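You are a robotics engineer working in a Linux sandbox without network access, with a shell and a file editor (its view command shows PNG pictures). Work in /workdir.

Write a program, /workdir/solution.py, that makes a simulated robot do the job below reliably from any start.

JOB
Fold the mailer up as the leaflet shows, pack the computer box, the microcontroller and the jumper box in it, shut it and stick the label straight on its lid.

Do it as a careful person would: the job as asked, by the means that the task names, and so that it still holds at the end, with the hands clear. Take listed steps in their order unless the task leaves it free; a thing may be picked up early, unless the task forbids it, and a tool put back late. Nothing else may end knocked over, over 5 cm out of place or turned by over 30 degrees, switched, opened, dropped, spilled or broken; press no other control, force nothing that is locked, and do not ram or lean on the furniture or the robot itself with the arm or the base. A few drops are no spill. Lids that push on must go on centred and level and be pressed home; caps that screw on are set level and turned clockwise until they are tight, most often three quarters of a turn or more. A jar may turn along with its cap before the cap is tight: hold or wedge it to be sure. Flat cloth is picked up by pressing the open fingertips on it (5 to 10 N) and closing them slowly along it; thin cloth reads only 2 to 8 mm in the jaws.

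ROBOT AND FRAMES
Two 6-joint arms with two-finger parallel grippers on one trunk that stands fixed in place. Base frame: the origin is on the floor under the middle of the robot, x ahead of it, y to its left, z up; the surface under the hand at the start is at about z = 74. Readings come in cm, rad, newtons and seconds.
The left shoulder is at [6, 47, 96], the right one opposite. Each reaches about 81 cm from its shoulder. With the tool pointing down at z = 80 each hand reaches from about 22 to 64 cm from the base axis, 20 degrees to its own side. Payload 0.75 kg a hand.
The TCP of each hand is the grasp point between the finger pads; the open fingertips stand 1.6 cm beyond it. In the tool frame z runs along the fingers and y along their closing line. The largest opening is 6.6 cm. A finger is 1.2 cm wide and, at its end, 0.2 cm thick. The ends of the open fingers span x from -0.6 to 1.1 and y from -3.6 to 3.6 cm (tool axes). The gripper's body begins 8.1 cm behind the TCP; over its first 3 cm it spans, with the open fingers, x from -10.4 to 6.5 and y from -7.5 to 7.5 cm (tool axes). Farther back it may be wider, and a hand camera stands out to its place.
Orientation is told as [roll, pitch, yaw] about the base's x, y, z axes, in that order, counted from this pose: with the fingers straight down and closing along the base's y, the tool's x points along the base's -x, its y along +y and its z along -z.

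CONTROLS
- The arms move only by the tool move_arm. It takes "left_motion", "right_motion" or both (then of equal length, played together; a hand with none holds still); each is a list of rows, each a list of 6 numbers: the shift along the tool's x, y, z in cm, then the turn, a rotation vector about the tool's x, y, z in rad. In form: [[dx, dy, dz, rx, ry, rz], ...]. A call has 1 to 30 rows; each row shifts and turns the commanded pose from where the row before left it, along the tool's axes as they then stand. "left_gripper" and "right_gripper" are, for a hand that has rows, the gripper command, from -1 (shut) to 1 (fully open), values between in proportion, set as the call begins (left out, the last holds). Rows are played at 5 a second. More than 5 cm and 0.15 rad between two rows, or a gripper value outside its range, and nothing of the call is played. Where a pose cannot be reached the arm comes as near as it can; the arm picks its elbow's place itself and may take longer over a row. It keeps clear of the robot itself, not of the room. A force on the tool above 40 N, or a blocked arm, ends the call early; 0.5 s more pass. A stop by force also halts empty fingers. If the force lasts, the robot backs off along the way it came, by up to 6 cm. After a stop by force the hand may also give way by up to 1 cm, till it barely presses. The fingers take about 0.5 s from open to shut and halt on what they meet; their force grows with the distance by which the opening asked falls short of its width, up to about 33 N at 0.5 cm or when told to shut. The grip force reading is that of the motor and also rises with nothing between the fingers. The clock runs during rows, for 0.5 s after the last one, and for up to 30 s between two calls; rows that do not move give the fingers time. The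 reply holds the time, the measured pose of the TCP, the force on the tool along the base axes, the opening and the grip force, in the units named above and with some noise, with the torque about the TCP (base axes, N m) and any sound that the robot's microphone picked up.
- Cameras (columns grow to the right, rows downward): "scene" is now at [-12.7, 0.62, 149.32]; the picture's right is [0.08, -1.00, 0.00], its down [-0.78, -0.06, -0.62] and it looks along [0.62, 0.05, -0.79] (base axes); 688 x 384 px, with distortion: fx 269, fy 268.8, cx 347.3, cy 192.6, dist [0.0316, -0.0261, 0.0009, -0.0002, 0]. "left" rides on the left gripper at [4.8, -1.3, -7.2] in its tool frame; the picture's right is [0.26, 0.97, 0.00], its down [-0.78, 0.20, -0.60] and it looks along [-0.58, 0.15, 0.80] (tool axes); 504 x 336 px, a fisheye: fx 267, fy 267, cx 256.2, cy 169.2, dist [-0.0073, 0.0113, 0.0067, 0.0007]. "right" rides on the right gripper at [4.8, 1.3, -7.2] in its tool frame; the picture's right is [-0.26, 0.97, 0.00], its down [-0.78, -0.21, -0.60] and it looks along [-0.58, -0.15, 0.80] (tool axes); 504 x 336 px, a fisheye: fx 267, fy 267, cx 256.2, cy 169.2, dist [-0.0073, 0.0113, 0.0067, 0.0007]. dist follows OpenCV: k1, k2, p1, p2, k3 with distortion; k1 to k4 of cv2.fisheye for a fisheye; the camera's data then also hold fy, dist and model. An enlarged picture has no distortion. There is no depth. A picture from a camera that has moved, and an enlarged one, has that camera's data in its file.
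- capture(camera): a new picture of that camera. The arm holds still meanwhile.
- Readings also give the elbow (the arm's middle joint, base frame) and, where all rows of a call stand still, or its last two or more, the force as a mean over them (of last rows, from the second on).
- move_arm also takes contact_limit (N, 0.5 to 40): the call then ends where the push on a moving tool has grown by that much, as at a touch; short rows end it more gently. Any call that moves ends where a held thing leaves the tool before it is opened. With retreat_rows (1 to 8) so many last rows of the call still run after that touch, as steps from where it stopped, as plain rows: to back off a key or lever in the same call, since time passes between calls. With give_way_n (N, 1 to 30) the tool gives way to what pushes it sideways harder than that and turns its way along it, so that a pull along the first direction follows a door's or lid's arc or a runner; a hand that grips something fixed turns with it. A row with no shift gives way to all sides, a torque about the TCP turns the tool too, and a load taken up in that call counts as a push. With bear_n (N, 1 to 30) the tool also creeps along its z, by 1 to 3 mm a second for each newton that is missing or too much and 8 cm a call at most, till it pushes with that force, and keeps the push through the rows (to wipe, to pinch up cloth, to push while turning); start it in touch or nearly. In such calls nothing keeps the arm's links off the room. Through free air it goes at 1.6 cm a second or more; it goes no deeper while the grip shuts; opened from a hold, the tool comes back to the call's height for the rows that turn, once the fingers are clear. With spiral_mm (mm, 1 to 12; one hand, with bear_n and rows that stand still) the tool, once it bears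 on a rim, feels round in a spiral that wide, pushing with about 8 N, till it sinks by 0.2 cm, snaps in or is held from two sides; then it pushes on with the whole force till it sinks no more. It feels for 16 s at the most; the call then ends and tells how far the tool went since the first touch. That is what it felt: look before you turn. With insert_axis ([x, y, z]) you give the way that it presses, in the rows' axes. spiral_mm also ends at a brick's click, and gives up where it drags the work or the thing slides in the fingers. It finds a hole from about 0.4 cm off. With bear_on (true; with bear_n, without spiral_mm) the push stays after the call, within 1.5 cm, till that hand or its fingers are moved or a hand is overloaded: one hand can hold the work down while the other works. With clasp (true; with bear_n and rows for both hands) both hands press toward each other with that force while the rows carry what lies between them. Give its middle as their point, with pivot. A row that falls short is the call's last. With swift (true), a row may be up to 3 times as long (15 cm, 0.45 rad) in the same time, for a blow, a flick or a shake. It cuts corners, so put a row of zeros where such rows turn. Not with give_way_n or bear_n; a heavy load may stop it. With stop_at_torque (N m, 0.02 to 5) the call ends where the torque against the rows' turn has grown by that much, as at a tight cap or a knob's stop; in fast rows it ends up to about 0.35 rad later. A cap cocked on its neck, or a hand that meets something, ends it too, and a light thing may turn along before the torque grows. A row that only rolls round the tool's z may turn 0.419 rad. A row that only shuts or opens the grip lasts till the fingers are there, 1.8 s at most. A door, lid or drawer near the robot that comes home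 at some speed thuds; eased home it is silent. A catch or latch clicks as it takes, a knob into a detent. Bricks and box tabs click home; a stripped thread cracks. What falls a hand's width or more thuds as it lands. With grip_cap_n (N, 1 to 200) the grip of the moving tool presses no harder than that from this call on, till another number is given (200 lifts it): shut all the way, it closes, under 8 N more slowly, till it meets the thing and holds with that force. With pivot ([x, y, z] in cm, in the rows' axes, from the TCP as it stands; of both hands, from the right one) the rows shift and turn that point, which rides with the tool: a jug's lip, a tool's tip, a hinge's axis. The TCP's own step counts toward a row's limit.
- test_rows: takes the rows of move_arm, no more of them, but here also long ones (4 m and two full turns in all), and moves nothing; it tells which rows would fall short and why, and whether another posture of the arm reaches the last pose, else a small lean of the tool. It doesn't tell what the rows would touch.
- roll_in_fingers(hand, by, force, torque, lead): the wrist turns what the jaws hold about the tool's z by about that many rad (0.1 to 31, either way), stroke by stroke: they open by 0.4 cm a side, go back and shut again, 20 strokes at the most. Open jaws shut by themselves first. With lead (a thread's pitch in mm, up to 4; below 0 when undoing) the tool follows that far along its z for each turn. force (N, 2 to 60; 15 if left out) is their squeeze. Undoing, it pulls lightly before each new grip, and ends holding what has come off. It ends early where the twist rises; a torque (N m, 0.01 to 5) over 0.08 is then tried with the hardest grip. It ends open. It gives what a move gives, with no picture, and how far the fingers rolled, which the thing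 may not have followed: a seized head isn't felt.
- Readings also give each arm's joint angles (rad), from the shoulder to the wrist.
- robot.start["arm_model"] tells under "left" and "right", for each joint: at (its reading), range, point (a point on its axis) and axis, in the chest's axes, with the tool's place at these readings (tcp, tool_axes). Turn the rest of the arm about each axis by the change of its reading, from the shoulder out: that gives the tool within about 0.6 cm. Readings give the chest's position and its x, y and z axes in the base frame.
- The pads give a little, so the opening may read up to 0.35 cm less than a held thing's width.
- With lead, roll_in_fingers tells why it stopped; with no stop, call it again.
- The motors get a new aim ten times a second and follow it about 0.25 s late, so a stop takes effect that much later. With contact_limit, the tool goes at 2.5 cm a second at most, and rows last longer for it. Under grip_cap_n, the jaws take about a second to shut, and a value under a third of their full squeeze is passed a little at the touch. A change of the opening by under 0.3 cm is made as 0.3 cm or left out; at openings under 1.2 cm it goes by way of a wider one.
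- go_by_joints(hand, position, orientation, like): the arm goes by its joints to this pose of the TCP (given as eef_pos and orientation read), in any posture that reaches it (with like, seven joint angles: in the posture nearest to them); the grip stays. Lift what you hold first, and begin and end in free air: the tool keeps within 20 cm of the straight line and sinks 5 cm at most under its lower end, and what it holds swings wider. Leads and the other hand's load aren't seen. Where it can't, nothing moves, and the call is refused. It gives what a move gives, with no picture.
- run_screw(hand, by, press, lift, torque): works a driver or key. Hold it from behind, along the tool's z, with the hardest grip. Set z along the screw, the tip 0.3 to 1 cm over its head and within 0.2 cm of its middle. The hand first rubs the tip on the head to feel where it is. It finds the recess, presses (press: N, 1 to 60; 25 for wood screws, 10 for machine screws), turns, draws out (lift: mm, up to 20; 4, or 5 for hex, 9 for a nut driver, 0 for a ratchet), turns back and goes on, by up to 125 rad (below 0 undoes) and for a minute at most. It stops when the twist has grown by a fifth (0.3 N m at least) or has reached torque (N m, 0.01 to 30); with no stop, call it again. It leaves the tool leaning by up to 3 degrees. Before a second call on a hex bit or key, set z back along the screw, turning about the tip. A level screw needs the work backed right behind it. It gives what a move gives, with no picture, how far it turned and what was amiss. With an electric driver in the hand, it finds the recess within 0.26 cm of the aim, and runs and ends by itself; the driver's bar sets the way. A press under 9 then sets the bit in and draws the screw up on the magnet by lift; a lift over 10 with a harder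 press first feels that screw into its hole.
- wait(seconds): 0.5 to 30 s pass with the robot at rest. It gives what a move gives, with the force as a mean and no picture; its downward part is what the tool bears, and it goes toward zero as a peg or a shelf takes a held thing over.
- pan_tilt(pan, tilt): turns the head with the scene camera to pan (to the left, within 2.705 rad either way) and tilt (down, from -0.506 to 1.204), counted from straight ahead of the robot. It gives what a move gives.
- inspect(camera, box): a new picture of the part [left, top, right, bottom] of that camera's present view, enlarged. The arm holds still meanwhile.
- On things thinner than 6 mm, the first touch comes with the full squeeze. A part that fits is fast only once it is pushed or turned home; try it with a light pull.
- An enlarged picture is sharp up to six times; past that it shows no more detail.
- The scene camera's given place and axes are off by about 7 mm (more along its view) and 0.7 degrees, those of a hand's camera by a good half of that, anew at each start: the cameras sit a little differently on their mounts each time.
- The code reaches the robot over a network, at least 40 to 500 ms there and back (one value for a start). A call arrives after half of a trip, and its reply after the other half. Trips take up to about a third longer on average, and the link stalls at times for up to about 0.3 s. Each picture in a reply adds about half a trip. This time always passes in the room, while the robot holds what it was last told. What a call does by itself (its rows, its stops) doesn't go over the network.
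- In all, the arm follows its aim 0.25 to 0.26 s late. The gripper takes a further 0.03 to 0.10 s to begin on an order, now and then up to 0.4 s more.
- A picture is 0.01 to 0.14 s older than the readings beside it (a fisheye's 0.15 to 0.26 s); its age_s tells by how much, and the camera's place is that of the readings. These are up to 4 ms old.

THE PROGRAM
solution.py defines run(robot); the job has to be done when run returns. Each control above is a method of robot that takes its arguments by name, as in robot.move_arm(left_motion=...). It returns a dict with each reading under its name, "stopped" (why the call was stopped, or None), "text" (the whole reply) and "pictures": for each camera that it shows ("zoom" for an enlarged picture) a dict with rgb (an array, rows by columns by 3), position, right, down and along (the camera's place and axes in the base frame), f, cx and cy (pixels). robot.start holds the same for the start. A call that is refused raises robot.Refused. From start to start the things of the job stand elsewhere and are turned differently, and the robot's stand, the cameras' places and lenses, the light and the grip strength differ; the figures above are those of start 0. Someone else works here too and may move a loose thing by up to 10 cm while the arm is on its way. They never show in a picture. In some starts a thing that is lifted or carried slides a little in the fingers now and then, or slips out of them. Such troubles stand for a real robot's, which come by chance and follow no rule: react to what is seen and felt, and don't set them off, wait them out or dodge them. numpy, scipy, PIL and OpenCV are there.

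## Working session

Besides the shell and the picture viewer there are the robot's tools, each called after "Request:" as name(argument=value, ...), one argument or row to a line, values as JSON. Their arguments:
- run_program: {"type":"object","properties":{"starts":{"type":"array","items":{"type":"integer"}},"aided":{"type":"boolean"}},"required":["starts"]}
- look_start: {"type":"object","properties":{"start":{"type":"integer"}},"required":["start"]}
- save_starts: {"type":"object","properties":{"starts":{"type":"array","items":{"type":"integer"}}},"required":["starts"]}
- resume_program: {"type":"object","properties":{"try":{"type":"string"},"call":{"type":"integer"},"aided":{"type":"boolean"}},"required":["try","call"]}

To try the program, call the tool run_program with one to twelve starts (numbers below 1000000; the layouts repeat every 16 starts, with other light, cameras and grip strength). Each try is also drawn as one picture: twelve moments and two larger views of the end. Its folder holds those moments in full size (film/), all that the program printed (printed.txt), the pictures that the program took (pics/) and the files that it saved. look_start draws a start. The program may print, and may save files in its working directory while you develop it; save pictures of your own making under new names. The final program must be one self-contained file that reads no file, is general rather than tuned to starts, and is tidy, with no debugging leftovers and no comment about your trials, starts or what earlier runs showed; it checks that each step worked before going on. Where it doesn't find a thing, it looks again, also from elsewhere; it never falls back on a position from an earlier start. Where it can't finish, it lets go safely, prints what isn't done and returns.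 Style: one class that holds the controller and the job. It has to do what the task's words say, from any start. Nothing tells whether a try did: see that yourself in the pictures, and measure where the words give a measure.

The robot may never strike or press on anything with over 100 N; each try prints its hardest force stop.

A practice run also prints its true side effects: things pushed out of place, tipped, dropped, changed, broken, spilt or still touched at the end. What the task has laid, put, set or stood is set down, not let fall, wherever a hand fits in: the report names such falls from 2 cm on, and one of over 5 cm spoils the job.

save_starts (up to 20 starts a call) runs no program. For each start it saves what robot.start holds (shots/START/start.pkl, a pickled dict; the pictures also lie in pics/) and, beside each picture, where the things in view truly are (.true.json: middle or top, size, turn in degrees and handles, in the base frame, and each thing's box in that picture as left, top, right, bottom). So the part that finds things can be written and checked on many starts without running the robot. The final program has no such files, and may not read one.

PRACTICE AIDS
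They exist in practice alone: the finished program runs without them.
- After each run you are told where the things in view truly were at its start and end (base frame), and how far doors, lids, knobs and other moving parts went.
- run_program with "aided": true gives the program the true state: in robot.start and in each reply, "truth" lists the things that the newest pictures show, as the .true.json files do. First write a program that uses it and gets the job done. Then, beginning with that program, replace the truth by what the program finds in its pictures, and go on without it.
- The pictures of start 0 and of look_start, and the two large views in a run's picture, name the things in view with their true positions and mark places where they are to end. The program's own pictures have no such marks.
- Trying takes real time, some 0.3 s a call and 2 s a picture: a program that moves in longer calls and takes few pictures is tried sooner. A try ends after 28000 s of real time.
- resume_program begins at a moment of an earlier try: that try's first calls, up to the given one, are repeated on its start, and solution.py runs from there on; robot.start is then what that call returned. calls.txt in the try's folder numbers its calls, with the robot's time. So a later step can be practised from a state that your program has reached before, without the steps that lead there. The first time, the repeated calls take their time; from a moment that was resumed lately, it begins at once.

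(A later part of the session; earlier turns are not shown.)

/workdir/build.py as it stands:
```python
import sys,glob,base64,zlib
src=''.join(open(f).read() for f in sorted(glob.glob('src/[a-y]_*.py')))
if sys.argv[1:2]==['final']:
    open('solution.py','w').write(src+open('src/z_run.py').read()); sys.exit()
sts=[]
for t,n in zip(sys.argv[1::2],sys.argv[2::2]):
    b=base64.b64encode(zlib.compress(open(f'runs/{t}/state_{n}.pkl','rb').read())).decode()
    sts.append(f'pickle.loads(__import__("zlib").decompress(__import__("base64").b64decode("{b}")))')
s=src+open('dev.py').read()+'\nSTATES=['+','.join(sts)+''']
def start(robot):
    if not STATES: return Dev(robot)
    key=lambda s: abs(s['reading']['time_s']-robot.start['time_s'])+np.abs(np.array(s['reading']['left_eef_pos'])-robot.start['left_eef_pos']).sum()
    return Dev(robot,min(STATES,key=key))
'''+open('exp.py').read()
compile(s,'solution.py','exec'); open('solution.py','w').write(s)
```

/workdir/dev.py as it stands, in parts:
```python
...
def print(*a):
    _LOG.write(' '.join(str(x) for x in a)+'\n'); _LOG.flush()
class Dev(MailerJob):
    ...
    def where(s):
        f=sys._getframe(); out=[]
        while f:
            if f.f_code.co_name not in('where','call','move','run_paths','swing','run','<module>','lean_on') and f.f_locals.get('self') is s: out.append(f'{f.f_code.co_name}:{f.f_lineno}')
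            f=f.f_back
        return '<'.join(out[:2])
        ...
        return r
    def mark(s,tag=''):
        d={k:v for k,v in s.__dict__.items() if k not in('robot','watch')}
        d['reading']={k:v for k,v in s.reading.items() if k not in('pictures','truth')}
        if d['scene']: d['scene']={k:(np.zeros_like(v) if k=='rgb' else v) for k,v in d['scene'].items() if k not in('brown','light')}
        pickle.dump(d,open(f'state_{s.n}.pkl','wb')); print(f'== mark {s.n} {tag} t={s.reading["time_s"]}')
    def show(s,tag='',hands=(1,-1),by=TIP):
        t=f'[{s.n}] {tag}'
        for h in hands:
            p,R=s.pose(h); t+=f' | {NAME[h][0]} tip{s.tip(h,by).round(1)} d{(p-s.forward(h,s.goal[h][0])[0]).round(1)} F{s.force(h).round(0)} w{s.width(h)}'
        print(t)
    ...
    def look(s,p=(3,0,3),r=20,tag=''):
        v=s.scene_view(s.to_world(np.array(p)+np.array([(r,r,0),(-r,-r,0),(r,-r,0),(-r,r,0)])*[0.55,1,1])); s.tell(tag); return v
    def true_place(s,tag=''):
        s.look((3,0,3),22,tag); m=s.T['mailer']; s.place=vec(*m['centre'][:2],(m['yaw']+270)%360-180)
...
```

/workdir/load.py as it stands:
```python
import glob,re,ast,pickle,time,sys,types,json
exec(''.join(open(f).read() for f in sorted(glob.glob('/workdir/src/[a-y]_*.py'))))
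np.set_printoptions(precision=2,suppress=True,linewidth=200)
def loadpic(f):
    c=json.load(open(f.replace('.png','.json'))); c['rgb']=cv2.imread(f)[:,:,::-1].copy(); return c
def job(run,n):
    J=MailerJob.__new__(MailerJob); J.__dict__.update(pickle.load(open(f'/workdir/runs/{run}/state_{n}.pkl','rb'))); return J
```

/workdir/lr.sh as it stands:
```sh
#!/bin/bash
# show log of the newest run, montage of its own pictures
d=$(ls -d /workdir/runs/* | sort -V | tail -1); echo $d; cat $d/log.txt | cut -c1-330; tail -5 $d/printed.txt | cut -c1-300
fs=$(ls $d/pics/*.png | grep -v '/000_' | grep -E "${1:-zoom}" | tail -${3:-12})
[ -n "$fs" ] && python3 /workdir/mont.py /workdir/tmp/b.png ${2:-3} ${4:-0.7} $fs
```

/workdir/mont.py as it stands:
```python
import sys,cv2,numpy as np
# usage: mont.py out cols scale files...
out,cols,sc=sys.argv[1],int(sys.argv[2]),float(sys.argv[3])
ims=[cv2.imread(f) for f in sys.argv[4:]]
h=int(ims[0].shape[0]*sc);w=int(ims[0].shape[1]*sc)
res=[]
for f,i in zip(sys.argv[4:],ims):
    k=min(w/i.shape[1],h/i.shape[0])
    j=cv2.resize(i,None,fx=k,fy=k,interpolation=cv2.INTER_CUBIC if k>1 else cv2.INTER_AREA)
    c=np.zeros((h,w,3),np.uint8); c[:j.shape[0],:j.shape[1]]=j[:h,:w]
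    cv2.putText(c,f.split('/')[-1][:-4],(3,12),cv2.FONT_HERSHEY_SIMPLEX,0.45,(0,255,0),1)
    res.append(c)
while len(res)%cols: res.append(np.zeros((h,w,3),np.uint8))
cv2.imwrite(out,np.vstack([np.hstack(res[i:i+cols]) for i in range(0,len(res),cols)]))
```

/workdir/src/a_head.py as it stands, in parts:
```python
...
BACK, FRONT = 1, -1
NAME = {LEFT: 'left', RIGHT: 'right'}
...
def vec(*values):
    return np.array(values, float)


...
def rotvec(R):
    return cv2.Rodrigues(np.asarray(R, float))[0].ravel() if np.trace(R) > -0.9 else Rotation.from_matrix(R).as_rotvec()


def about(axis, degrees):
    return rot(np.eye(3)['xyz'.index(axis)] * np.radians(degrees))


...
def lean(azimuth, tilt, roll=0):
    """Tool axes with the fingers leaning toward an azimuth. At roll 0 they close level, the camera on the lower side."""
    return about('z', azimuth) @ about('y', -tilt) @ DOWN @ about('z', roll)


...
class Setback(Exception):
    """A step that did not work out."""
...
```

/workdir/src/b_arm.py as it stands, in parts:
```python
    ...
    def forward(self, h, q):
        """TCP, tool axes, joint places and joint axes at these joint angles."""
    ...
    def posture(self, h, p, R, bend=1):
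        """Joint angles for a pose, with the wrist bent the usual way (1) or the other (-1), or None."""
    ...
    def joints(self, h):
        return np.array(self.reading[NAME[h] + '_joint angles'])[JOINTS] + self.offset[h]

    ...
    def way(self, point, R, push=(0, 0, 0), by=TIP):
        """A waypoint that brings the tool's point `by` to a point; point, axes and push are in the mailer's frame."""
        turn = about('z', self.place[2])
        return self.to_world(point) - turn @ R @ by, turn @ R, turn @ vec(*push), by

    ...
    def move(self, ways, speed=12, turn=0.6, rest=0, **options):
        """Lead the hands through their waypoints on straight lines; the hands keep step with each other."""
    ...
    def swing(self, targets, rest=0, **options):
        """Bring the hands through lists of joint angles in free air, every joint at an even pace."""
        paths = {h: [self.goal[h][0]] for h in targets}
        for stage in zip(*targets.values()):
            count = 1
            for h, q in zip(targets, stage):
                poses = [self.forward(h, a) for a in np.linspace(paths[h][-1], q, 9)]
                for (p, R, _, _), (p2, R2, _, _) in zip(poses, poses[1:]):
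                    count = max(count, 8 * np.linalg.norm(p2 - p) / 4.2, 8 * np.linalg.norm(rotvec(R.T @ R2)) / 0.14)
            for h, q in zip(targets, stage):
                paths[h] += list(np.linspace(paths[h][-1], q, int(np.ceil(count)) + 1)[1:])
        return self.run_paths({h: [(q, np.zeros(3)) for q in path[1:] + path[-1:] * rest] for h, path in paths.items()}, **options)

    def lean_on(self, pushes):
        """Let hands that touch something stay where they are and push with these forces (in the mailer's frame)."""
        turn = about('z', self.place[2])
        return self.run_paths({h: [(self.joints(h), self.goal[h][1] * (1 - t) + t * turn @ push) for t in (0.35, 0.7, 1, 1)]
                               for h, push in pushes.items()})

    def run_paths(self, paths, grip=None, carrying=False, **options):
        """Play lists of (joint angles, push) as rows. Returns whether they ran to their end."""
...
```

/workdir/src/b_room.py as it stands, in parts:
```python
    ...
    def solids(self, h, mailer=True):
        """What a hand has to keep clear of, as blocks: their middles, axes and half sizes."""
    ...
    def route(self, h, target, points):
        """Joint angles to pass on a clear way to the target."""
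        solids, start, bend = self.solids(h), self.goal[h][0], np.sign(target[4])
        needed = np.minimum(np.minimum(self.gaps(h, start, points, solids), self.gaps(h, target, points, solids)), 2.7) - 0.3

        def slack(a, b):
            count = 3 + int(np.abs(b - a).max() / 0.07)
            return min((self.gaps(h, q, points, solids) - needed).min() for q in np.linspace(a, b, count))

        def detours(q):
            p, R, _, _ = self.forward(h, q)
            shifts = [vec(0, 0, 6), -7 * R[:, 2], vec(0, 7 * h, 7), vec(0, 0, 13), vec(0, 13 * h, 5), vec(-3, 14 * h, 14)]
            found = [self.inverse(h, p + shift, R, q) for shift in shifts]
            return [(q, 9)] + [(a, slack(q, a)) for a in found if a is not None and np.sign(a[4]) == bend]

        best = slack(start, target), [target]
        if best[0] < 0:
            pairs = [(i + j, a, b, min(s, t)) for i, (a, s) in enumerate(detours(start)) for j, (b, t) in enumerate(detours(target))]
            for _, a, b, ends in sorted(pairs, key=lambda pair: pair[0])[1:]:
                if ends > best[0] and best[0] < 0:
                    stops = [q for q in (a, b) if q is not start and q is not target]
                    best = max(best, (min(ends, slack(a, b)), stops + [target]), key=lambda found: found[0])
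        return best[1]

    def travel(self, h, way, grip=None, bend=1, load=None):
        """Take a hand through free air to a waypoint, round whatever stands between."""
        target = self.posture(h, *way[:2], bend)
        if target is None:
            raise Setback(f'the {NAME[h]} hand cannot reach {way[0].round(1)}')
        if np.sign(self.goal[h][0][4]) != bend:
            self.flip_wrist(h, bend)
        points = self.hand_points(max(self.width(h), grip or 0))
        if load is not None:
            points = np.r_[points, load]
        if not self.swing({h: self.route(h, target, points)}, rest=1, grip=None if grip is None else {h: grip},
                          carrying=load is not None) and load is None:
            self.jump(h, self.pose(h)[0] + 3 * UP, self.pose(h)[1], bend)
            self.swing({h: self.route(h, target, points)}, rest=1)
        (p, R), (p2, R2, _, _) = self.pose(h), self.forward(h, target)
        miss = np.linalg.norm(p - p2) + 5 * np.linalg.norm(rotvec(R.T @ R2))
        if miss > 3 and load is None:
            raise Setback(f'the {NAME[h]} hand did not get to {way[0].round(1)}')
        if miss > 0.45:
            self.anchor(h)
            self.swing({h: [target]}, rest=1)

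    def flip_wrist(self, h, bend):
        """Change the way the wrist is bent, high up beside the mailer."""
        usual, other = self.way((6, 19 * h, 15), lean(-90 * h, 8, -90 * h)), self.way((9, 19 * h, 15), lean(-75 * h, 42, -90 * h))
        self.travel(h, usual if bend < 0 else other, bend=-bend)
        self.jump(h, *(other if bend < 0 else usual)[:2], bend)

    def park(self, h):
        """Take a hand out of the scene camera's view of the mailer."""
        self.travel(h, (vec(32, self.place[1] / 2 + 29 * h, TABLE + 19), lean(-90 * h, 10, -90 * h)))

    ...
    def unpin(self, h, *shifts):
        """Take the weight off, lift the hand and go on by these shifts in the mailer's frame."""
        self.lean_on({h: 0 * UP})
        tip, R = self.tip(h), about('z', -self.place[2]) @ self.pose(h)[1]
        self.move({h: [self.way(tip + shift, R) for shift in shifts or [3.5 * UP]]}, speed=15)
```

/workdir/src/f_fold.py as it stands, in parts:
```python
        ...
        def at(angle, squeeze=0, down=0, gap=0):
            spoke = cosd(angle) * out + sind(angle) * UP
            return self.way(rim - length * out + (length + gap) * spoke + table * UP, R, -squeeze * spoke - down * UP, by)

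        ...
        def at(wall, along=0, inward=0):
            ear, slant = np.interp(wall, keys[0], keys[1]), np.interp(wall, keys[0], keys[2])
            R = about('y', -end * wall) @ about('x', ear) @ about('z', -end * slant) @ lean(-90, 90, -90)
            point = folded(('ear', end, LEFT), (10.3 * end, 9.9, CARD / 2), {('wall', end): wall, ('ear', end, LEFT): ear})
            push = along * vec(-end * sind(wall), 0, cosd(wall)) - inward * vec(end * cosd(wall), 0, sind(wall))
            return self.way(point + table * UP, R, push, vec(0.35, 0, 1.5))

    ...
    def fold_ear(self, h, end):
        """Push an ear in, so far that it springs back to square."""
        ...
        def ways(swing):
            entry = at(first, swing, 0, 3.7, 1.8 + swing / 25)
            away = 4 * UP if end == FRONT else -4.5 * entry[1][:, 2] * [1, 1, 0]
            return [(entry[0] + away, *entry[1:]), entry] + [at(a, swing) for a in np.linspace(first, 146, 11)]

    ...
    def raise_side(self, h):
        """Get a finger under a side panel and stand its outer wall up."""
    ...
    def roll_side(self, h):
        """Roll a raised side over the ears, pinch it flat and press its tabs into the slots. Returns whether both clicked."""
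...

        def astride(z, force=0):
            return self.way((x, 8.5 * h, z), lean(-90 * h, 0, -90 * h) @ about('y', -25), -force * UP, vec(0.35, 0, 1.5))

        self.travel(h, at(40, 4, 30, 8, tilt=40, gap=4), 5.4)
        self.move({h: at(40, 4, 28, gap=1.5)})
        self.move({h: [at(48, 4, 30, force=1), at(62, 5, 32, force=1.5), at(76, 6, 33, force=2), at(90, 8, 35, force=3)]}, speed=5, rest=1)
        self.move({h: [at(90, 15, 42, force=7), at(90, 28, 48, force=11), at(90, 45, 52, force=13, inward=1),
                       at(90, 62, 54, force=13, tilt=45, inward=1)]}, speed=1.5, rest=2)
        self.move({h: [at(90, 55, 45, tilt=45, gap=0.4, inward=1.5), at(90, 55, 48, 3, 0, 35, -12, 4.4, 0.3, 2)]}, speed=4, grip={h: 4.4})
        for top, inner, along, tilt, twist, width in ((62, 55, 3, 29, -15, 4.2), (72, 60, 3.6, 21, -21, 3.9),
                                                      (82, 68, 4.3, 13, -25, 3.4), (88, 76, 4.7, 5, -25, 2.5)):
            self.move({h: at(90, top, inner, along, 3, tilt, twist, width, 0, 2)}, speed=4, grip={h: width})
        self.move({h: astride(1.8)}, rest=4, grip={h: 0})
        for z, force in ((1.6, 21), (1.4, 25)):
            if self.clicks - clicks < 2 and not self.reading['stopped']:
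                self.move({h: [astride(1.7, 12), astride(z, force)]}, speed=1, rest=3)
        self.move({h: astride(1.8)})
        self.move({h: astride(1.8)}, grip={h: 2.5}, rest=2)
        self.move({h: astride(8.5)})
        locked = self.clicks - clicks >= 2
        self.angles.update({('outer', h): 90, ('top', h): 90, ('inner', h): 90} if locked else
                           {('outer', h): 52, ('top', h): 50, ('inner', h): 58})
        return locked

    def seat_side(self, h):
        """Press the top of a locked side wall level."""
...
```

Request:
resume_program(
  try="057_start3",
  call=211,
  aided=true,
)

```text
start 3: the program ran to its end; ended at 458 s after 72 calls; force stops 0; side effects: parcel is still touched; parcel right side is still touched; parcel right inner is still touched; picture: runs/060_start3/film.png
truly, at the start (base frame, cm): mailer middle [34.5, -0.3, 74.1], turned -94.0 degrees; computer box middle [49.2, 21.6, 74.8], turned -86.0 degrees; mailer inside top [34.9, -0.3, 74.3], turned -94.0 degrees; microcontroller middle [29.3, -25.9, 74.8], turned 1.0 degrees; jumper box middle [62.8, 24.2, 74.8], turned -38.0 degrees; label middle [47.9, -23.3, 81.6], turned -80.0 degrees; mailer left wall top middle [35.7, 15.2, 74.1], turned to 0.0 degrees (shut 90.0, open 0.0); mailer left outer wall middle [35.4, 11.7, 74.1], turned to -0.0 degrees (shut 90.0, open 0.0); mailer left inner wall middle [35.9, 18.6, 74.1], turned to 0.0 degrees (shut 90.0, open 0.0); mailer left back ear middle [44.0, 10.0, 74.1], turned to 0.0 degrees (shut 90.0, open 0.0); mailer left front ear middle [26.7, 11.4, 74.1], turned to -0.0 degrees (shut 90.0, open 0.0); mailer right inner wall middle [33.1, -19.1, 74.1], turned to 0.0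 degrees (shut 90.0, open 0.0); mailer right wall top middle [33.4, -15.7, 74.1], turned to 0.0 degrees (shut 90.0, open 0.0); mailer right outer wall middle [33.6, -12.2, 74.1], turned to -0.0 degrees (shut 90.0, open 0.0); mailer left lid wing middle [52.7, 8.4, 74.1], turned to 0.0 degrees (shut 90.0, open 0.0); mailer back wall middle [43.3, -0.9, 74.1], turned to -0.0 degrees (shut 90.0, open 0.0)
truly, at the end (base frame, cm): mailer middle [33.7, 1.5, 74.1], turned -92.0 degrees; computer box middle [49.2, 21.6, 74.8], turned -86.0 degrees; mailer inside top [34.1, 1.5, 74.3], turned -92.0 degrees; microcontroller middle [29.3, -25.9, 74.8], turned 1.0 degrees; jumper box middle [62.8, 24.2, 74.8], turned -38.0 degrees; label middle [47.9, -23.3, 81.6], turned -80.0 degrees; mailer right wall top middle [33.3, -7.2, 80.5], turned to 89.4 degrees (shut 90.0, open 0.0); mailer right outer wall middle [33.3, -7.4, 77.3], turned to 87.9 degrees (shut 90.0, open 0.0); mailer right front ear middle [30.2, -6.9, 77.1], turned to 89.4 degrees (shut 90.0, open 0.0); mailer right inner wall middle [33.4, -4.7, 78.3], turned to 47.5 degrees (shut 90.0, open 0.0); mailer left front ear middle [30.9, 10.1, 77.1], turned to 89.5 degrees (shut 90.0, open 0.0); mailer left inner wall middle [34.0, 9.6, 77.3], turned to 87.0 degrees (shut 90.0, open 0.0); mailer left outer wall middle [34.1, 10.3, 77.3], turned to 89.6 degrees (shut 90.0, open 0.0); mailer front wall middle [28.1, 1.7, 77.3], turned to 90.8 degrees (shut 90.0, open 0.0); mailer left wall top middle [34.0, 10.0, 80.4], turned to 92.3 degrees (shut 90.0, open 0.0); mailer left back ear middle [37.3, 9.9, 77.2], turned to 89.5 degrees (shut 90.0, open 0.0)
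truly, parts that move: mailer left wall top turns from 90 (shut) to 0 (open) degrees: 0 at the start, 0 to 94 on the way, 92.3 at the end; mailer left outer wall turns from 90 (shut) to 0 (open) degrees: -0 at the start, -0 to 90.4 on the way, 89.6 at the end; mailer left inner wall turns from 90 (shut) to 0 (open) degrees: 0 at the start, 0 to 99.1 on the way, 87 at the end; mailer left back ear turns from 90 (shut) to 0 (open) degrees: 0 at the start, 0 to 89.5 on the way, 89.5 at the end; mailer left front ear turns from 90 (shut) to 0 (open) degrees: -0 at the start, -0 to 90 on the way, 89.5 at the end; mailer right inner wall turns from 90 (shut) to 0 (open) degrees: 0 at the start, 0 to 61.5 on the way, 47.5 at the end; mailer right wall top turns from 90 (shut) to 0 (open) degrees: 0 at the start, 0 to 99.1 on the way, 89.4 at the end; mailer right outer wall turns from 90 (shut) to 0 (open) degrees: -0 at the start, -0 to 90.4 on the way, 87.9 at the end
```

```bash
cd /workdir && ./lr.sh zoom 4 20 0.5
```

```text
/workdir/runs/060_start3
[216] seat_side:864 | l tip[-0.9  8.2  8.5] d[0.1 0.1 0. ] F[-2.  4.  1.] w0.0
       M [33.1, 1.0] -4.0  {'front': 88}
[218] seat_side:865 | l tip[-0.9  8.1  6.8] d[ 0.1  0.  -0.1] F[-2.  2. 22.] w0.0
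       M [33.1, 1.0] -4.0  {'Lwall top': 94, 'Linner': 86}
[220] seat_side:866 | l tip[-0.9  8.1  8.8] d[ 0.1 -0.1 -0.2] F[ 0. -0. -3.] w0.0
       M [33.1, 1.0] -4.0  {}
       M [33.1, 1.0] -4.0  {}
[230] pinned | l tip[-1.7  4.9  0.2] d[ 0.1  0.  -0. ] F[-0.  0. 17.] w0.0 | r tip[  0.6 -29.5  17.3] d[-0.1 -0.2 -0.2] F[-1. -2.  1.] w0.0
== mark 230 pinned t=370.1
       M [33.2, 1.0] -4.0  {'Lwall top': 92, 'Rfront ear': 96, 'front': 91}
       M [33.2, 1.0] -4.0  {'Rback ear': -22}
== mark 242 ears t=407.7
       M [33.4, 1.3] -3.0  {'Rinner': 3, 'Rwall top': 24, 'Router': 36}
== mark 252 raised t=432.9
[254] roll_side:839 | r tip[ -1.2 -16.3   5.3] d[-0.2 -0.1  0. ] F[-1. -1.  2.] w5.4
       M [33.4, 1.3] -3.0  {}
[256] roll_side:840 | r tip[-1.  -8.2  8.2] d[-0.  -0.1 -0. ] F[-3. -5.  4.] w5.4
       M [33.4, 1.3] -3.0  {'Rinner': 7, 'Rwall top': 46, 'Router': 80}
[258] roll_side:841 | r tip[-1.  -7.3  6.4] d[-0.  -0.2 -0.1] F[-4. -9. 12.] w5.48
       M [33.4, 1.3] -3.0  {'Rinner': 11, 'Rwall top': 93, 'Rback ear': -45, 'Rfront ear': 112}
[260] roll_side:843 | r tip[-0.9 -5.5  6.6] d[ 0.1 -0.2 -0. ] F[-1. -4.  1.] w4.44
       M [33.4, 1.3] -3.0  {'Rinner': 8, 'Rwall top': 88, 'Router': 85, 'Rfront ear': 96}
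   NOTE 262 roll_side:846 ["right hand out of reach, approached as far as the arm can: row 2 (row 2: the arm can't take that pose from this posture; short by 0.5 cm and 0.035 rad)"]
[262] roll_side:846 | r tip[-0.7 -5.5  6.1] d[0. 0. 0.] F[-4. -9.  8.] w4.24
       M [33.4, 1.3] -3.0  {'Rwall top': 90, 'Router': 89}
   NOTE 264 roll_side:846 ["right hand out of reach, approached as far as the arm can: row 1 (row 1: the arm can't take that pose from this posture; short by 0.8 cm and 0.052 rad)", 'stopped in row 2 (right hand): the held thing left the tool; the commanded pose is now the measured one']
   NOTE 265 roll_side:846 ["right hand out of reach, approached as far as the arm can: row 1 (row 1: the arm can't take that pose from this posture; short by 1.6 cm and 0.105 rad)"]
[265] roll_side:846 | r tip[-0.6 -5.8  5.7] d[0. 0. 0.] F[-1. -3.  2.] w3.76
       M [33.4, 1.3] -3.0  {'Rwall top': 94}
   NOTE 267 roll_side:846 ["right hand out of reach, approached as far as the arm can: row 1 (row 1: the arm can't take that pose from this posture; short by 0.8 cm and 0.07 rad)"]
[267] roll_side:846 | r tip[-0.6 -6.1  5.6] d[0. 0. 0.] F[-0. -3.  2.] w3.32
       M [33.5, 1.3] -3.0  {'Rinner': 10, 'Rwall top': 99}
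   NOTE 269 roll_side:846 ["right hand out of reach, approached as far as the arm can: row 1 (row 1: the arm can't take that pose from this posture; short by 0.7 cm and 0.07 rad)", 'stopped in row 2 (right hand): the held thing left the tool; the commanded pose is now the measured one']
   NOTE 270 roll_side:846 ["right hand out of reach, approached as far as the arm can: row 1 (row 1: the arm can't take that pose from this posture; short by 1.8 cm and 0.14 rad)"]
[270] roll_side:846 | r tip[-0.3 -6.9  5. ] d[0. 0. 0.] F[-0. -2.  4.] w2.52
       M [33.6, 1.4] -2.0  {'Rinner': 35, 'Rfront ear': 94}
   NOTE 272 roll_side:847 ["right hand out of reach, approached as far as the arm can: row 1 (row 1: the arm can't take that pose from this posture; short by 0.6 cm and 0.087 rad)"]
[272] roll_side:847 | r tip[-0.3 -8.   4.2] d[0. 0. 0.] F[ 0. -2.  1.] w1.84
       M [33.7, 1.6] -2.0  {'Rinner': 58, 'Rfront ear': 90}
   NOTE 274 roll_side:850 ["right hand out of reach, approached as far as the arm can: row 1 (row 1: the arm can't take that pose from this posture; short by 0.4 cm and 0.017 rad)"]
[274] roll_side:850 | r tip[-0.3 -8.   4.2] d[0. 0. 0.] F[-1. -3.  1.] w1.84
       M [33.7, 1.6] -2.0  {'Rinner': 60}
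   NOTE 276 roll_side:850 ["right hand out of reach, approached as far as the arm can: row 1 (row 1: the arm can't take that pose from this posture; short by 0.4 cm and 0.017 rad)"]
[276] roll_side:850 | r tip[-0.3 -8.   4.2] d[0. 0. 0.] F[-1. -3.  2.] w1.8
       M [33.7, 1.6] -3.0  {}
   NOTE 278 roll_side:851 ["right hand out of reach, approached as far as the arm can: row 1 (row 1: the arm can't take that pose from this posture; short by 0.7 cm and 0.087 rad)"]
[278] roll_side:851 | r tip[-0.3 -8.   4.2] d[0. 0. 0.] F[-0. -2.  4.] w1.8
       M [33.7, 1.6] -3.0  {'Rinner': 62}
   NOTE 280 roll_side:852 ["right hand out of reach, approached as far as the arm can: row 1 (row 1: the arm can't take that pose from this posture; short by 0.6 cm and 0.087 rad)"]
[280] roll_side:852 | r tip[-0.3 -8.   4.3] d[0. 0. 0.] F[-1. -2.  2.] w2.52
       M [33.7, 1.5] -2.0  {'Rinner': 48, 'Rwall top': 89}
   NOTE 282 roll_side:853 ["right hand out of reach, approached as far as the arm can: row 1 (row 1: the arm can't take that pose from this posture; short by 2.5 cm and 0.07 rad)"]
[282] roll_side:853 | r tip[-0.3 -8.   4.3] d[0. 0. 0.] F[-1. -1.  3.] w2.56
       M [33.7, 1.5] -2.0  {}
False
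== mark 283 done t=458.1
```

```bash
cd /workdir && python3 - <<'E'
from load import *
J=job('060_start3',283); print(J.offset, J.reading['right_joint angles'], J.joints(-1)); print(J.chain[-1]['range'])
for h in (1,-1):
  for tilt,tw,y,z in ((55,0,8.2,8.2),(45,0,7.3,6.4),(35,-12,5.5,6.6),(29,-15,5.7,5.4),(21,-21,6,4.7),(13,-25,6,3),(0,-25,8.5,1.8)):
    w=J.way((-1,y*h,z),lean(-90*h,tilt,-90*h)@about('y',tw),by=vec(.35,-h*2,1.5)); print(h,tilt,tw,J.posture(h,*w[:2]))
E
grep -n "joints allow" -r runs/060_start3/*.txt | head -3; tail -3 runs/060_start3/calls.txt | cut -c1-600
```

```text
{1: array([ 0.03, -0.  ,  0.  , -0.05, -0.05, -0.02]), -1: array([-0.04, -0.  , -0.01,  0.11,  0.02, -0.03])} [1.012, 0.452, 0.0, 2.079, 0.911, 0.016, 0.136] [0.97 0.45 2.07 1.02 0.04 0.11]
[[-3.05  3.05]
 [-1.82  1.22]
 [ 0.03  3.11]
 [-3.05  3.05]
 [-1.83  2.2 ]
 [-3.05  3.05]]
1 55 0 [ 0.59  0.51  2.13  1.69  0.8  -0.96]
1 45 0 [ 0.67  0.5   2.07  1.49  0.63 -0.71]
1 35 -12 [ 0.85  0.42  2.09  1.44  0.26 -0.51]
1 29 -15 [ 0.9   0.43  2.08  0.98  0.15 -0.04]
1 21 -21 [ 0.99  0.44  2.05 -0.52  0.17  1.49]
1 13 -25 [ 1.07  0.5   1.99 -0.84  0.33  1.81]
1 0 -25 [ 1.09  0.54  1.93 -0.73  0.57  1.63]
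-1 55 0 [ 0.71  0.48  2.2   2.    0.69 -1.06]
-1 45 0 [ 0.77  0.48  2.12  1.75  0.5  -0.77]
-1 35 -12 [ 0.96  0.43  2.08  1.53  0.11 -0.4 ]
-1 29 -15 [ 1.    0.45  2.04 -0.04  0.09  1.18]
-1 21 -21 [ 1.09  0.47  1.99 -0.76  0.28  1.91]
-1 13 -25 [ 1.14  0.54  1.9  -0.81  0.47  1.95]
-1 0 -25 [ 1.16  0.59  1.82 -0.67  0.7   1.74]
281 457.3 s inspect
282 458.1 s move_arm
283 458.1 s inspect
```

View /workdir/tmp/b.png

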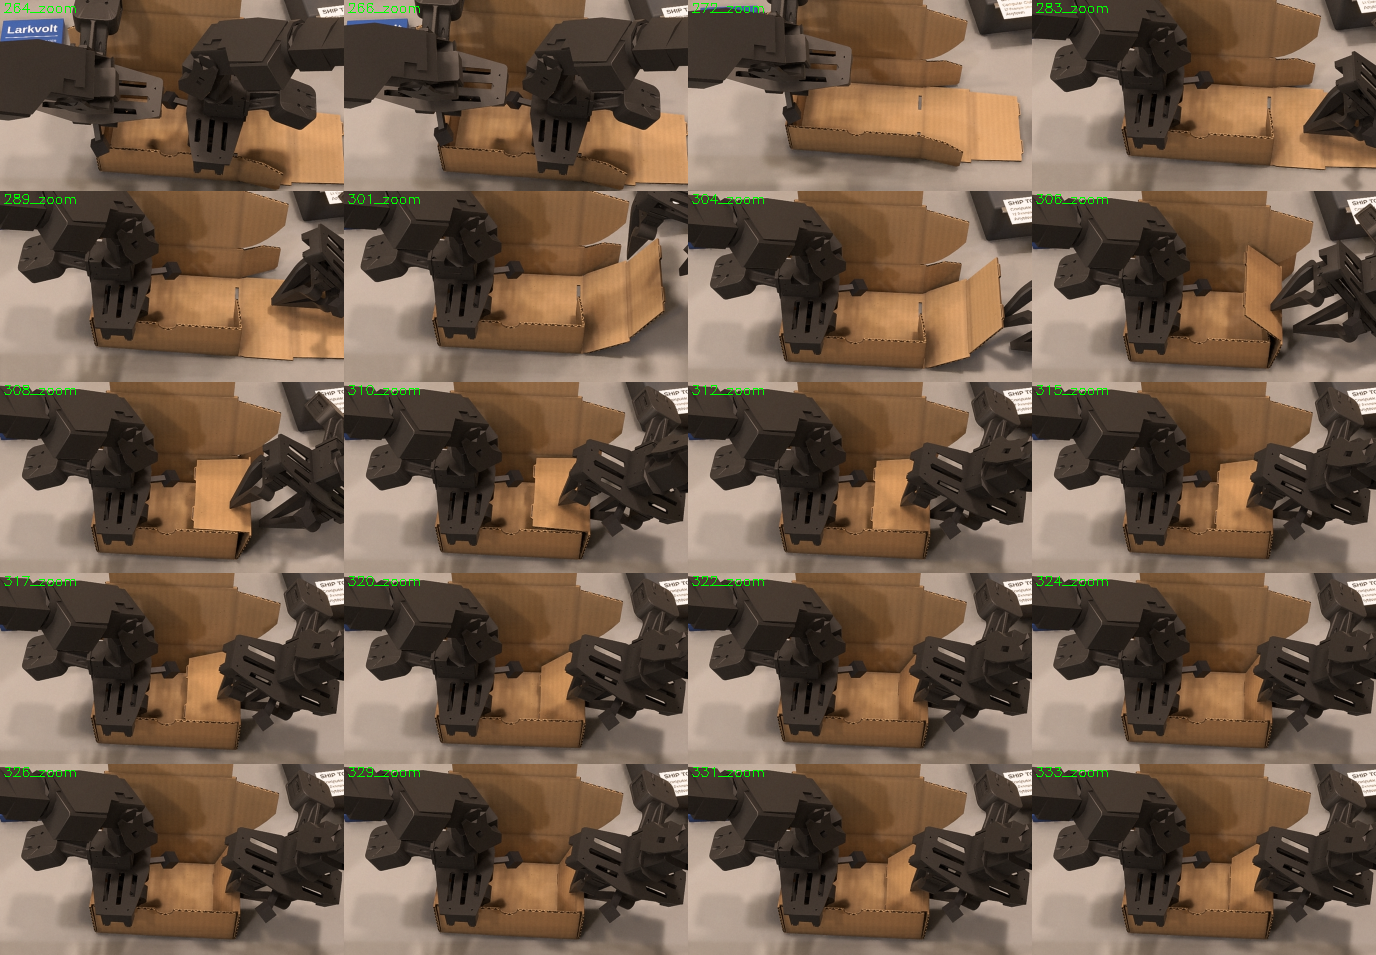

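```bash
cd /workdir && python3 - <<'E'
s=open('src/b_arm.py').read()
s=s.replace("""                poses = [self.forward(h, a) for a in np.linspace(paths[h][-1], q, 9)]
""","""                poses = [self.forward(h, a) for a in np.linspace(paths[h][-1], q, 9)]
                count = max(count, np.abs(q - paths[h][-1]).max() / 0.2)
""")
s=s.replace("""    def lean_on(""",'''    def past_straight_wrist(self, h, ways):
        """Joint angles for waypoints that may lead close by the wrist's straight position, where its roll would whip round.

        There the wrist bends right through to the other side; the fingertip keeps to its way and the axes give a little."""
        start, plain = self.goal[h][0], [self.posture(h, p, R) for p, R, _, _ in ways]
        last = self.posture(h, *ways[-1][:2], -1)
        if all(q is not None for q in plain):
            wrist = np.array([start] + plain)[:, 3:5]
            if last is None or wrist[:, 1].min() > 0.24 and np.abs(np.diff(wrist[:, 0])).max() < 1:
                return plain
        if last is None:
            raise Setback(f'the {NAME[h]} hand cannot reach {ways[-1][0].round(1)}')
        found = []
        for (p, R, _, by), guess in zip(ways, np.linspace(start, last, len(ways) + 1)[1:]):
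            def misses(q):
                here, axes, _, _ = self.forward(h, q)
                return np.r_[here + axes @ by - p - R @ by, rotvec(R.T @ axes), 0.35 * (q[3] - guess[3])]

            found.append(least_squares(misses, guess, max_nfev=12).x)
        return found

    def glide(self, h, q, push, rows=3, rest=0, **options):
        """Go to joint angles and a push at an even pace."""
        (start, before), rows = self.goal[h], max(rows, int(np.abs(q - self.goal[h][0]).max() / 0.12) + 1)
        steps = [(start + (q - start) * t, before + (push - before) * t) for t in np.arange(1, rows + 1) / rows]
        return self.run_paths({h: steps + steps[-1:] * rest}, **options)

    def lean_on(''')
open('src/b_arm.py','w').write(s)
s=open('src/b_room.py').read()
s=s.replace("""        if np.sign(self.goal[h][0][4]) != bend:
            self.flip_wrist(h, bend)
""","")
a=s.index("    def flip_wrist"); b=s.index("    def park")
s=s[:a]+s[b:]
s=s.replace("solids, start, bend = self.solids(h), self.goal[h][0], np.sign(target[4])","solids, start = self.solids(h), self.goal[h][0]")
s=s.replace(" for a in found if a is not None and np.sign(a[4]) == bend]"," for a in found if a is not None]")
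open('src/b_room.py','w').write(s)
s=open('src/f_fold.py').read()
s=s.replace("entry = at(first, swing, 0, 3.7, 1.8 + swing / 25)","entry = at(first, swing, 0, 3.7, 3.1 + swing / 30 if end == BACK else 2.0)")
a=s.index("        self.move({h: [at(90, 55, 45, tilt=45"); b=s.index("        for z, force in ((1.6, 21)")
s=s[:a]+"""        self.move({h: at(90, 55, 45, tilt=45, gap=0.4, inward=1.5)}, speed=4)
        widths = [4.4, 4.2, 3.9, 3.4, 2.5, 0]
        ways = [at(90, 55, 48, 3, 0, 35, -12, 4.4, 0.3, 2), at(90, 62, 55, 3, 3, 29, -15, 4.2, 0, 2),
                at(90, 72, 60, 3.6, 3, 21, -21, 3.9, 0, 2), at(90, 82, 68, 4.3, 3, 13, -25, 3.4, 0, 2),
                at(90, 88, 76, 4.7, 3, 5, -25, 2.5, 0, 2), astride(1.8)]
        for q, way, width in zip(self.past_straight_wrist(h, ways), ways, widths):
            self.glide(h, q, way[2], rest=0 if width else 3, grip={h: width})
        self.move({h: astride(1.8)})
"""+s[b:]
open('src/f_fold.py','w').write(s)
s=open('dev.py').read()
s=s.replace("    def mark(s","""    def glide(s,h,*a,**k):
        r=super().glide(h,*a,**k); w=s.where()
        if 'roll_side' in s.watch: s.show('glide J'+str(s.joints(h)[3:]),(h,)); s.look((3,0,7),20)
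        return r
    def mark(s""")
open('dev.py','w').write(s)
E
cat > exp.py <<'E'
@guarded
def run(c):
    h=-1
    c.fold_ear(h,FRONT); c.look(); c.fold_ear(h,BACK); c.look(); c.mark('ears')
    c.raise_side(h); c.look(); c.mark('raised')
    c.watch=('roll_side',); print(c.roll_side(h)); c.seat_side(h); c.look()
    c.unpin(1); c.park(1); c.park(-1); c.show('parked'); print(c.joints(-1), c.goal[-1][0]); c.true_place(); c.mark('done')
E
python3 build.py 060_start3 230; python3 - <<'E'
from load import *
J=job('060_start3',252)
for y in (-8,1,7,14):
 J.place[1]=y
 for h in (1,-1):
  W=lambda tilt,tw,y,z: J.way((-1,y*h,z),lean(-90*h,tilt,-90*h)@about('y',tw),by=vec(.35,-h*2,1.5))
  J.goal[h]=J.posture(h,*W(45,0,7.3,6.6)[:2]),0
  ways=[W(*k) for k in ((35,-12,5.5,6.6),(29,-15,5.7,5.4),(21,-21,6,4.7),(13,-25,6,3),(5,-25,6.7,2),(0,-25,6.5,1.8))]
  try: Q=J.past_straight_wrist(h,ways)
  except Setback as e: print(y,h,e); continue
  print(y,h,J.goal[h][0][3:5],*[q[3:5] for q in Q],[round(np.degrees(np.linalg.norm(rotvec(w[1].T@J.forward(h,q)[1])))) for q,w in zip(Q,ways)])
E
```

```text
-8 1 [1.39 0.55] [0.83 0.24] [0.23 0.24] [-0.4   0.36] [-0.6   0.52] [-0.57  0.69] [-0.55  0.81] [0, 0, 0, 0, 0, 0]
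-8 -1 [1.71 0.62] [1.84 0.24] [1.92 0.09] [ 2.01 -0.13] [ 2.09 -0.32] [ 2.22 -0.45] [ 2.33 -0.56] [1, 1, 1, 1, 0, 0]
1 1 [1.48 0.63] [1.61 0.26] [1.77 0.11] [ 2.   -0.12] [ 2.17 -0.32] [ 2.34 -0.48] [ 2.45 -0.61] [1, 4, 3, 2, 1, 0]
1 -1 [1.74 0.5 ] [1.86 0.11] [ 2.   -0.03] [ 2.18 -0.26] [ 2.29 -0.46] [ 2.42 -0.61] [ 2.51 -0.74] [1, 3, 2, 1, 1, 0]
7 1 [1.46 0.7 ] [1.61 0.33] [1.72 0.18] [ 1.89 -0.04] [ 2.02 -0.23] [ 2.18 -0.37] [ 2.31 -0.49] [0, 1, 1, 0, 0, 0]
7 -1 [1.65 0.42] [1.79 0.05] [ 2.01 -0.1 ] [ 2.26 -0.35] [ 2.39 -0.57] [ 2.52 -0.74] [ 2.59 -0.88] [4, 6, 4, 2, 1, 0]
14 1 [1.36 0.78] [1.53 0.43] [1.61 0.28] [1.72 0.05] [ 1.8  -0.14] [ 1.93 -0.27] [ 2.07 -0.37] [1, 1, 1, 2, 1, 0]
14 -1 [1.39 0.36] [1.59 0.02] [ 1.95 -0.16] [ 2.35 -0.48] [ 2.49 -0.73] [ 2.6  -0.93] [ 2.66 -1.1 ] [8, 11, 7, 3, 2, 0]
```

Request:
resume_program(
  try="060_start3",
  call=230,
  aided=true,
)

```text
start 3: the program ran to its end; ended at 486 s after 66 calls; force stops 1, the hardest at 40 N; side effects: none; picture: runs/061_start3/film.png
truly, at the start (base frame, cm): mailer middle [34.5, -0.3, 74.1], turned -94.0 degrees; computer box middle [49.2, 21.6, 74.8], turned -86.0 degrees; mailer inside top [34.9, -0.3, 74.3], turned -94.0 degrees; microcontroller middle [29.3, -25.9, 74.8], turned 1.0 degrees; jumper box middle [62.8, 24.2, 74.8], turned -38.0 degrees; label middle [47.9, -23.3, 81.6], turned -80.0 degrees; mailer left wall top middle [35.7, 15.2, 74.1], turned to 0.0 degrees (shut 90.0, open 0.0); mailer left outer wall middle [35.4, 11.7, 74.1], turned to -0.0 degrees (shut 90.0, open 0.0); mailer left inner wall middle [35.9, 18.6, 74.1], turned to 0.0 degrees (shut 90.0, open 0.0); mailer left back ear middle [44.0, 10.0, 74.1], turned to 0.0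 degrees (shut 90.0, open 0.0); mailer left front ear middle [26.7, 11.4, 74.1], turned to -0.0 degrees (shut 90.0, open 0.0); mailer right inner wall middle [33.1, -19.1, 74.1], turned to 0.0 degrees (shut 90.0, open 0.0); mailer right wall top middle [33.4, -15.7, 74.1], turned to 0.0 degrees (shut 90.0, open 0.0); mailer right outer wall middle [33.6, -12.2, 74.1], turned to -0.0 degrees (shut 90.0, open 0.0); mailer left lid wing middle [52.7, 8.4, 74.1], turned to 0.0 degrees (shut 90.0, open 0.0); mailer back wall middle [43.3, -0.9, 74.1], turned to -0.0 degrees (shut 90.0, open 0.0)
truly, at the end (base frame, cm): mailer middle [34.1, 1.5, 74.1], turned -97.0 degrees; computer box middle [49.2, 21.6, 74.8], turned -86.0 degrees; mailer inside top [34.5, 1.5, 74.3], turned -97.0 degrees; microcontroller middle [29.3, -25.9, 74.8], turned 1.0 degrees; jumper box middle [62.8, 24.2, 74.8], turned -38.0 degrees; label middle [47.9, -23.3, 81.6], turned -80.0 degrees; white frame sheet middle [38.5, 37.0, 75.4], turned -92.0 degrees; mailer right lid wing middle [39.0, -9.1, 86.0], turned to -1.0 degrees (shut 90.0, open 0.0); red thumb nut middle [42.5, -42.8, 79.3], turned -90.0 degrees; mailer right wall top middle [32.6, -11.4, 79.2], turned to 57.4 degrees (shut 90.0, open 0.0); mailer left lid wing middle [40.8, 10.8, 86.0], turned to 11.8 degrees (shut 90.0, open 0.0); mailer right inner wall middle [33.0, -8.6, 81.0], turned to 44.7 degrees (shut 90.0, open 0.0); mailer left wall top middle [35.1, 10.0, 80.4], turned to 92.3 degrees (shut 90.0, open 0.0); sheet rest middle [44.0, 37.0, 74.6], turned -90.0 degrees; mailer left front ear middle [32.0, 10.3, 77.1], turned to 89.5 degrees (shut 90.0, open 0.0); mailer left outer wall middle [35.2, 10.3, 77.3],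 turned to 89.6 degrees (shut 90.0, open 0.0)
truly, parts that move: mailer left wall top turns from 90 (shut) to 0 (open) degrees: 0 at the start, 0 to 94 on the way, 92.3 at the end; mailer left outer wall turns from 90 (shut) to 0 (open) degrees: -0 at the start, -0 to 90.4 on the way, 89.6 at the end; mailer left inner wall turns from 90 (shut) to 0 (open) degrees: 0 at the start, 0 to 99.1 on the way, 87 at the end; mailer left back ear turns from 90 (shut) to 0 (open) degrees: 0 at the start, 0 to 0 on the way, 0 at the end; mailer left front ear turns from 90 (shut) to 0 (open) degrees: -0 at the start, -0 to 90 on the way, 89.5 at the end; mailer right inner wall turns from 90 (shut) to 0 (open) degrees: 0 at the start, -0.1 to 83.5 on the way, 44.7 at the end; mailer right wall top turns from 90 (shut) to 0 (open) degrees: 0 at the start, 0 to 99.5 on the way, 57.4 at the end; mailer right outer wall turns from 90 (shut) to 0 (open) degrees: -0 at the start, -0 to 90.4 on the way, 47.7 at the end
```

```bash
cd /workdir && ./lr.sh zoom 4 20 0.5
```

```text
/workdir/runs/061_start3
       M [33.2, 1.0] -4.0  {'Lwall top': 92, 'Rfront ear': 96, 'front': 91}
       M [33.2, 1.0] -4.0  {'Rback ear': 86}
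== mark 242 ears t=409.1
       M [33.4, 1.2] -3.0  {'Rinner': 3, 'Rwall top': 24, 'Router': 38}
== mark 252 raised t=435.2
[254] roll_side:859 | r tip[ -1.2 -16.3   5.3] d[-0.2 -0.2 -0. ] F[-1. -1.  2.] w5.4
       M [33.4, 1.2] -3.0  {}
[256] roll_side:860 | r tip[-1.  -8.2  8.2] d[-0.1 -0.1 -0. ] F[-2. -4.  2.] w5.4
       M [33.4, 1.2] -3.0  {'Rwall top': 27, 'Router': 88, 'Rback ear': 89}
[258] roll_side:861 | r tip[-1.1 -7.1  6.1] d[-0.1 -0.1 -0.4] F[-0. -1.  7.] w5.44
       M [33.4, 1.2] -3.0  {'Rinner': 13, 'Rwall top': 99}
[260] roll_side:863 | r tip[-1.  -6.9  7.2] d[0.  0.1 0. ] F[ 0. -1. -2.] w5.4
       M [33.4, 1.2] -3.0  {'Rinner': 4, 'Rwall top': 68, 'Router': 89}
[262] glide J[ 1.84  0.11 -0.7 ] | r tip[-0.8 -7.   5.4] d[0.  0.  0.1] F[ 0. -3. -0.] w4.4
       M [33.4, 1.2] -3.0  {'Rwall top': 82}
[264] glide J[ 1.93 -0.02 -0.78] | r tip[-0.7 -7.2  4.4] d[ 0.2  0.1 -0.1] F[-0. -4.  5.] w4.16
       M [33.4, 1.2] -2.0  {'Rinner': 12, 'Rwall top': 99}
[266] glide J[ 2.17 -0.26 -1.01] | r tip[-0.6 -6.9  3.9] d[0.3 0.2 0.3] F[-0. -4.  6.] w3.88
       M [33.4, 1.2] -2.0  {'Rinner': 28}
[268] glide J[ 2.29 -0.46 -1.14] | r tip[-0.7 -7.1  2.7] d[0.2 0.4 0.3] F[ 2. -0.  4.] w3.52
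       M [33.4, 1.2] -2.0  {'Rinner': 47, 'Rfront ear': 94}
[270] glide J[ 2.44 -0.63 -1.33] | r tip[-0.7 -7.4  2.4] d[0.2 0.5 0.5] F[-1. -5.  5.] w2.48
       M [33.4, 1.2] -2.0  {'Rinner': 60}
[272] glide J[ 2.51 -0.73 -1.42] | r tip[-0.7 -7.5  2.4] d[0.2 0.9 0.7] F[-0.  0.  4.] w2.2
       M [33.4, 1.2] -2.0  {'Rinner': 64, 'Rwall top': 97, 'Rfront ear': 90}
[274] roll_side:870 | r tip[-0.9 -7.5  2.5] d[0.2 0.9 0.7] F[1. 0. 5.] w2.2
       M [33.4, 1.2] -2.0  {}
[276] roll_side:873 | r tip[-0.8 -7.6  2.6] d[0.3 0.9 0.9] F[-4. -5. 35.] w2.16
       M [33.4, 1.2] -2.0  {'Rinner': 66, 'Rwall top': 96}
   NOTE 278 roll_side:873 ['stopped in row 7 (right hand): the force on the tool passed its limit at 40 N (the readings are from after the stop); the commanded pose is now the measured one']
[278] roll_side:873 | r tip[-0.8 -7.6  2.5] d[0. 0. 0.] F[-0. -2.  2.] w2.12
       M [33.4, 1.2] -2.0  {'Rinner': 68}
[280] roll_side:874 | r tip[-0.9 -7.7  2.5] d[0.2 0.7 0.7] F[0. 2. 3.] w1.88
       M [33.4, 1.2] -2.0  {'Rinner': 80, 'Rwall top': 86}
[282] roll_side:875 | r tip[-0.9 -7.9  2.5] d[0.2 0.5 0.7] F[-0.  2.  1.] w2.48
       M [33.5, 1.2] -2.0  {'Rinner': 84, 'Rwall top': 83}
[284] roll_side:876 | r tip[-0.7 -7.9  9.6] d[0.4 0.5 1.1] F[ 0.  2. -2.] w2.48
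       M [33.5, 1.1] -2.0  {'Rinner': 45, 'Rwall top': 58, 'Router': 52}
False
       M [33.5, 1.1] -2.0  {}
[295] parked | l tip[-3.3 28.  17.6] d[-0.  -0.1  0.2] F[-2.  1.  1.] w0.0 | r tip[  0.8 -29.3  17.4] d[ 0.1 -0.  -0. ] F[ 1. -0.  2.] w0.0
[ 0.52 -0.09  2.13  0.17  1.01  0.44] [ 0.52 -0.09  2.13  0.18  1.02  0.43]
       M [34.1, 1.5] -7.0  {}
== mark 296 done t=486.3
```

```bash
cd /workdir && python3 - <<'E'
s=open('src/f_fold.py').read()
a=s.index("        widths = [4.4, 4.2"); b=s.index("        self.move({h: astride(1.8)}, grip={h: 2.5}")
s=s[:a]+"""        widths = [4.8, 5.0, 5.0, 4.3, 3.0, 1.8]
        ways = [at(90, 55, 48, 3, 0, 35, -12, 4.8, 0.3, 2), at(90, 62, 55, 3.7, 3, 29, -15, 5.0, 0, 2),
                at(90, 72, 60, 4.6, 3, 21, -21, 5.0, 0, 2), at(90, 80, 66, 5.3, 3, 11, -25, 4.3, 0, 2),
                astride(1.8, y=7.6, tilt=4), astride(1.9, -1, 8.2)]
        for q, way, width in zip(self.past_straight_wrist(h, ways), ways, widths):
            self.glide(h, q, way[2], grip={h: width}, grip_cap_n=12)
        for _ in range(3):
            self.move({h: astride(2.0, -2)}, rest=4, grip={h: 0}, grip_cap_n=12)
            self.move({h: astride(2.0)}, rest=2, grip={h: 0}, grip_cap_n=200)
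            if self.width(h) < 1.15:
                self.move({h: [astride(1.9, 12), astride(1.7, 21)]}, speed=1, rest=3)
            self.move({h: astride(2.0)})
            if self.clicks - clicks >= 2:
                break
            self.move({h: astride(2.0)}, grip={h: self.width(h) + 0.7})
"""+s[b:]
s=s.replace("""        def astride(z, force=0):
            return self.way((x, 8.5 * h, z), lean(-90 * h, 0, -90 * h)""","""        def astride(z, force=0, y=8.5, tilt=0):
            return self.way((x, y * h, z), lean(-90 * h, tilt, -90 * h)""")
s=s.replace("self.move({h: astride(1.8)}, grip={h: 2.5}, rest=2)","self.move({h: astride(2.0)}, grip={h: 2.5}, rest=2)")
open('src/f_fold.py','w').write(s)
E
cat > exp.py <<'E'
@guarded
def run(c):
    h=-1
    c.watch=('roll_side',); ok=c.roll_side(h); print(ok)
    if ok: c.seat_side(h); c.look()
    c.unpin(1); c.park(1); c.park(-1); c.true_place(); c.mark('done')
E
python3 build.py 061_start3 252
```

```text
(no output)
```

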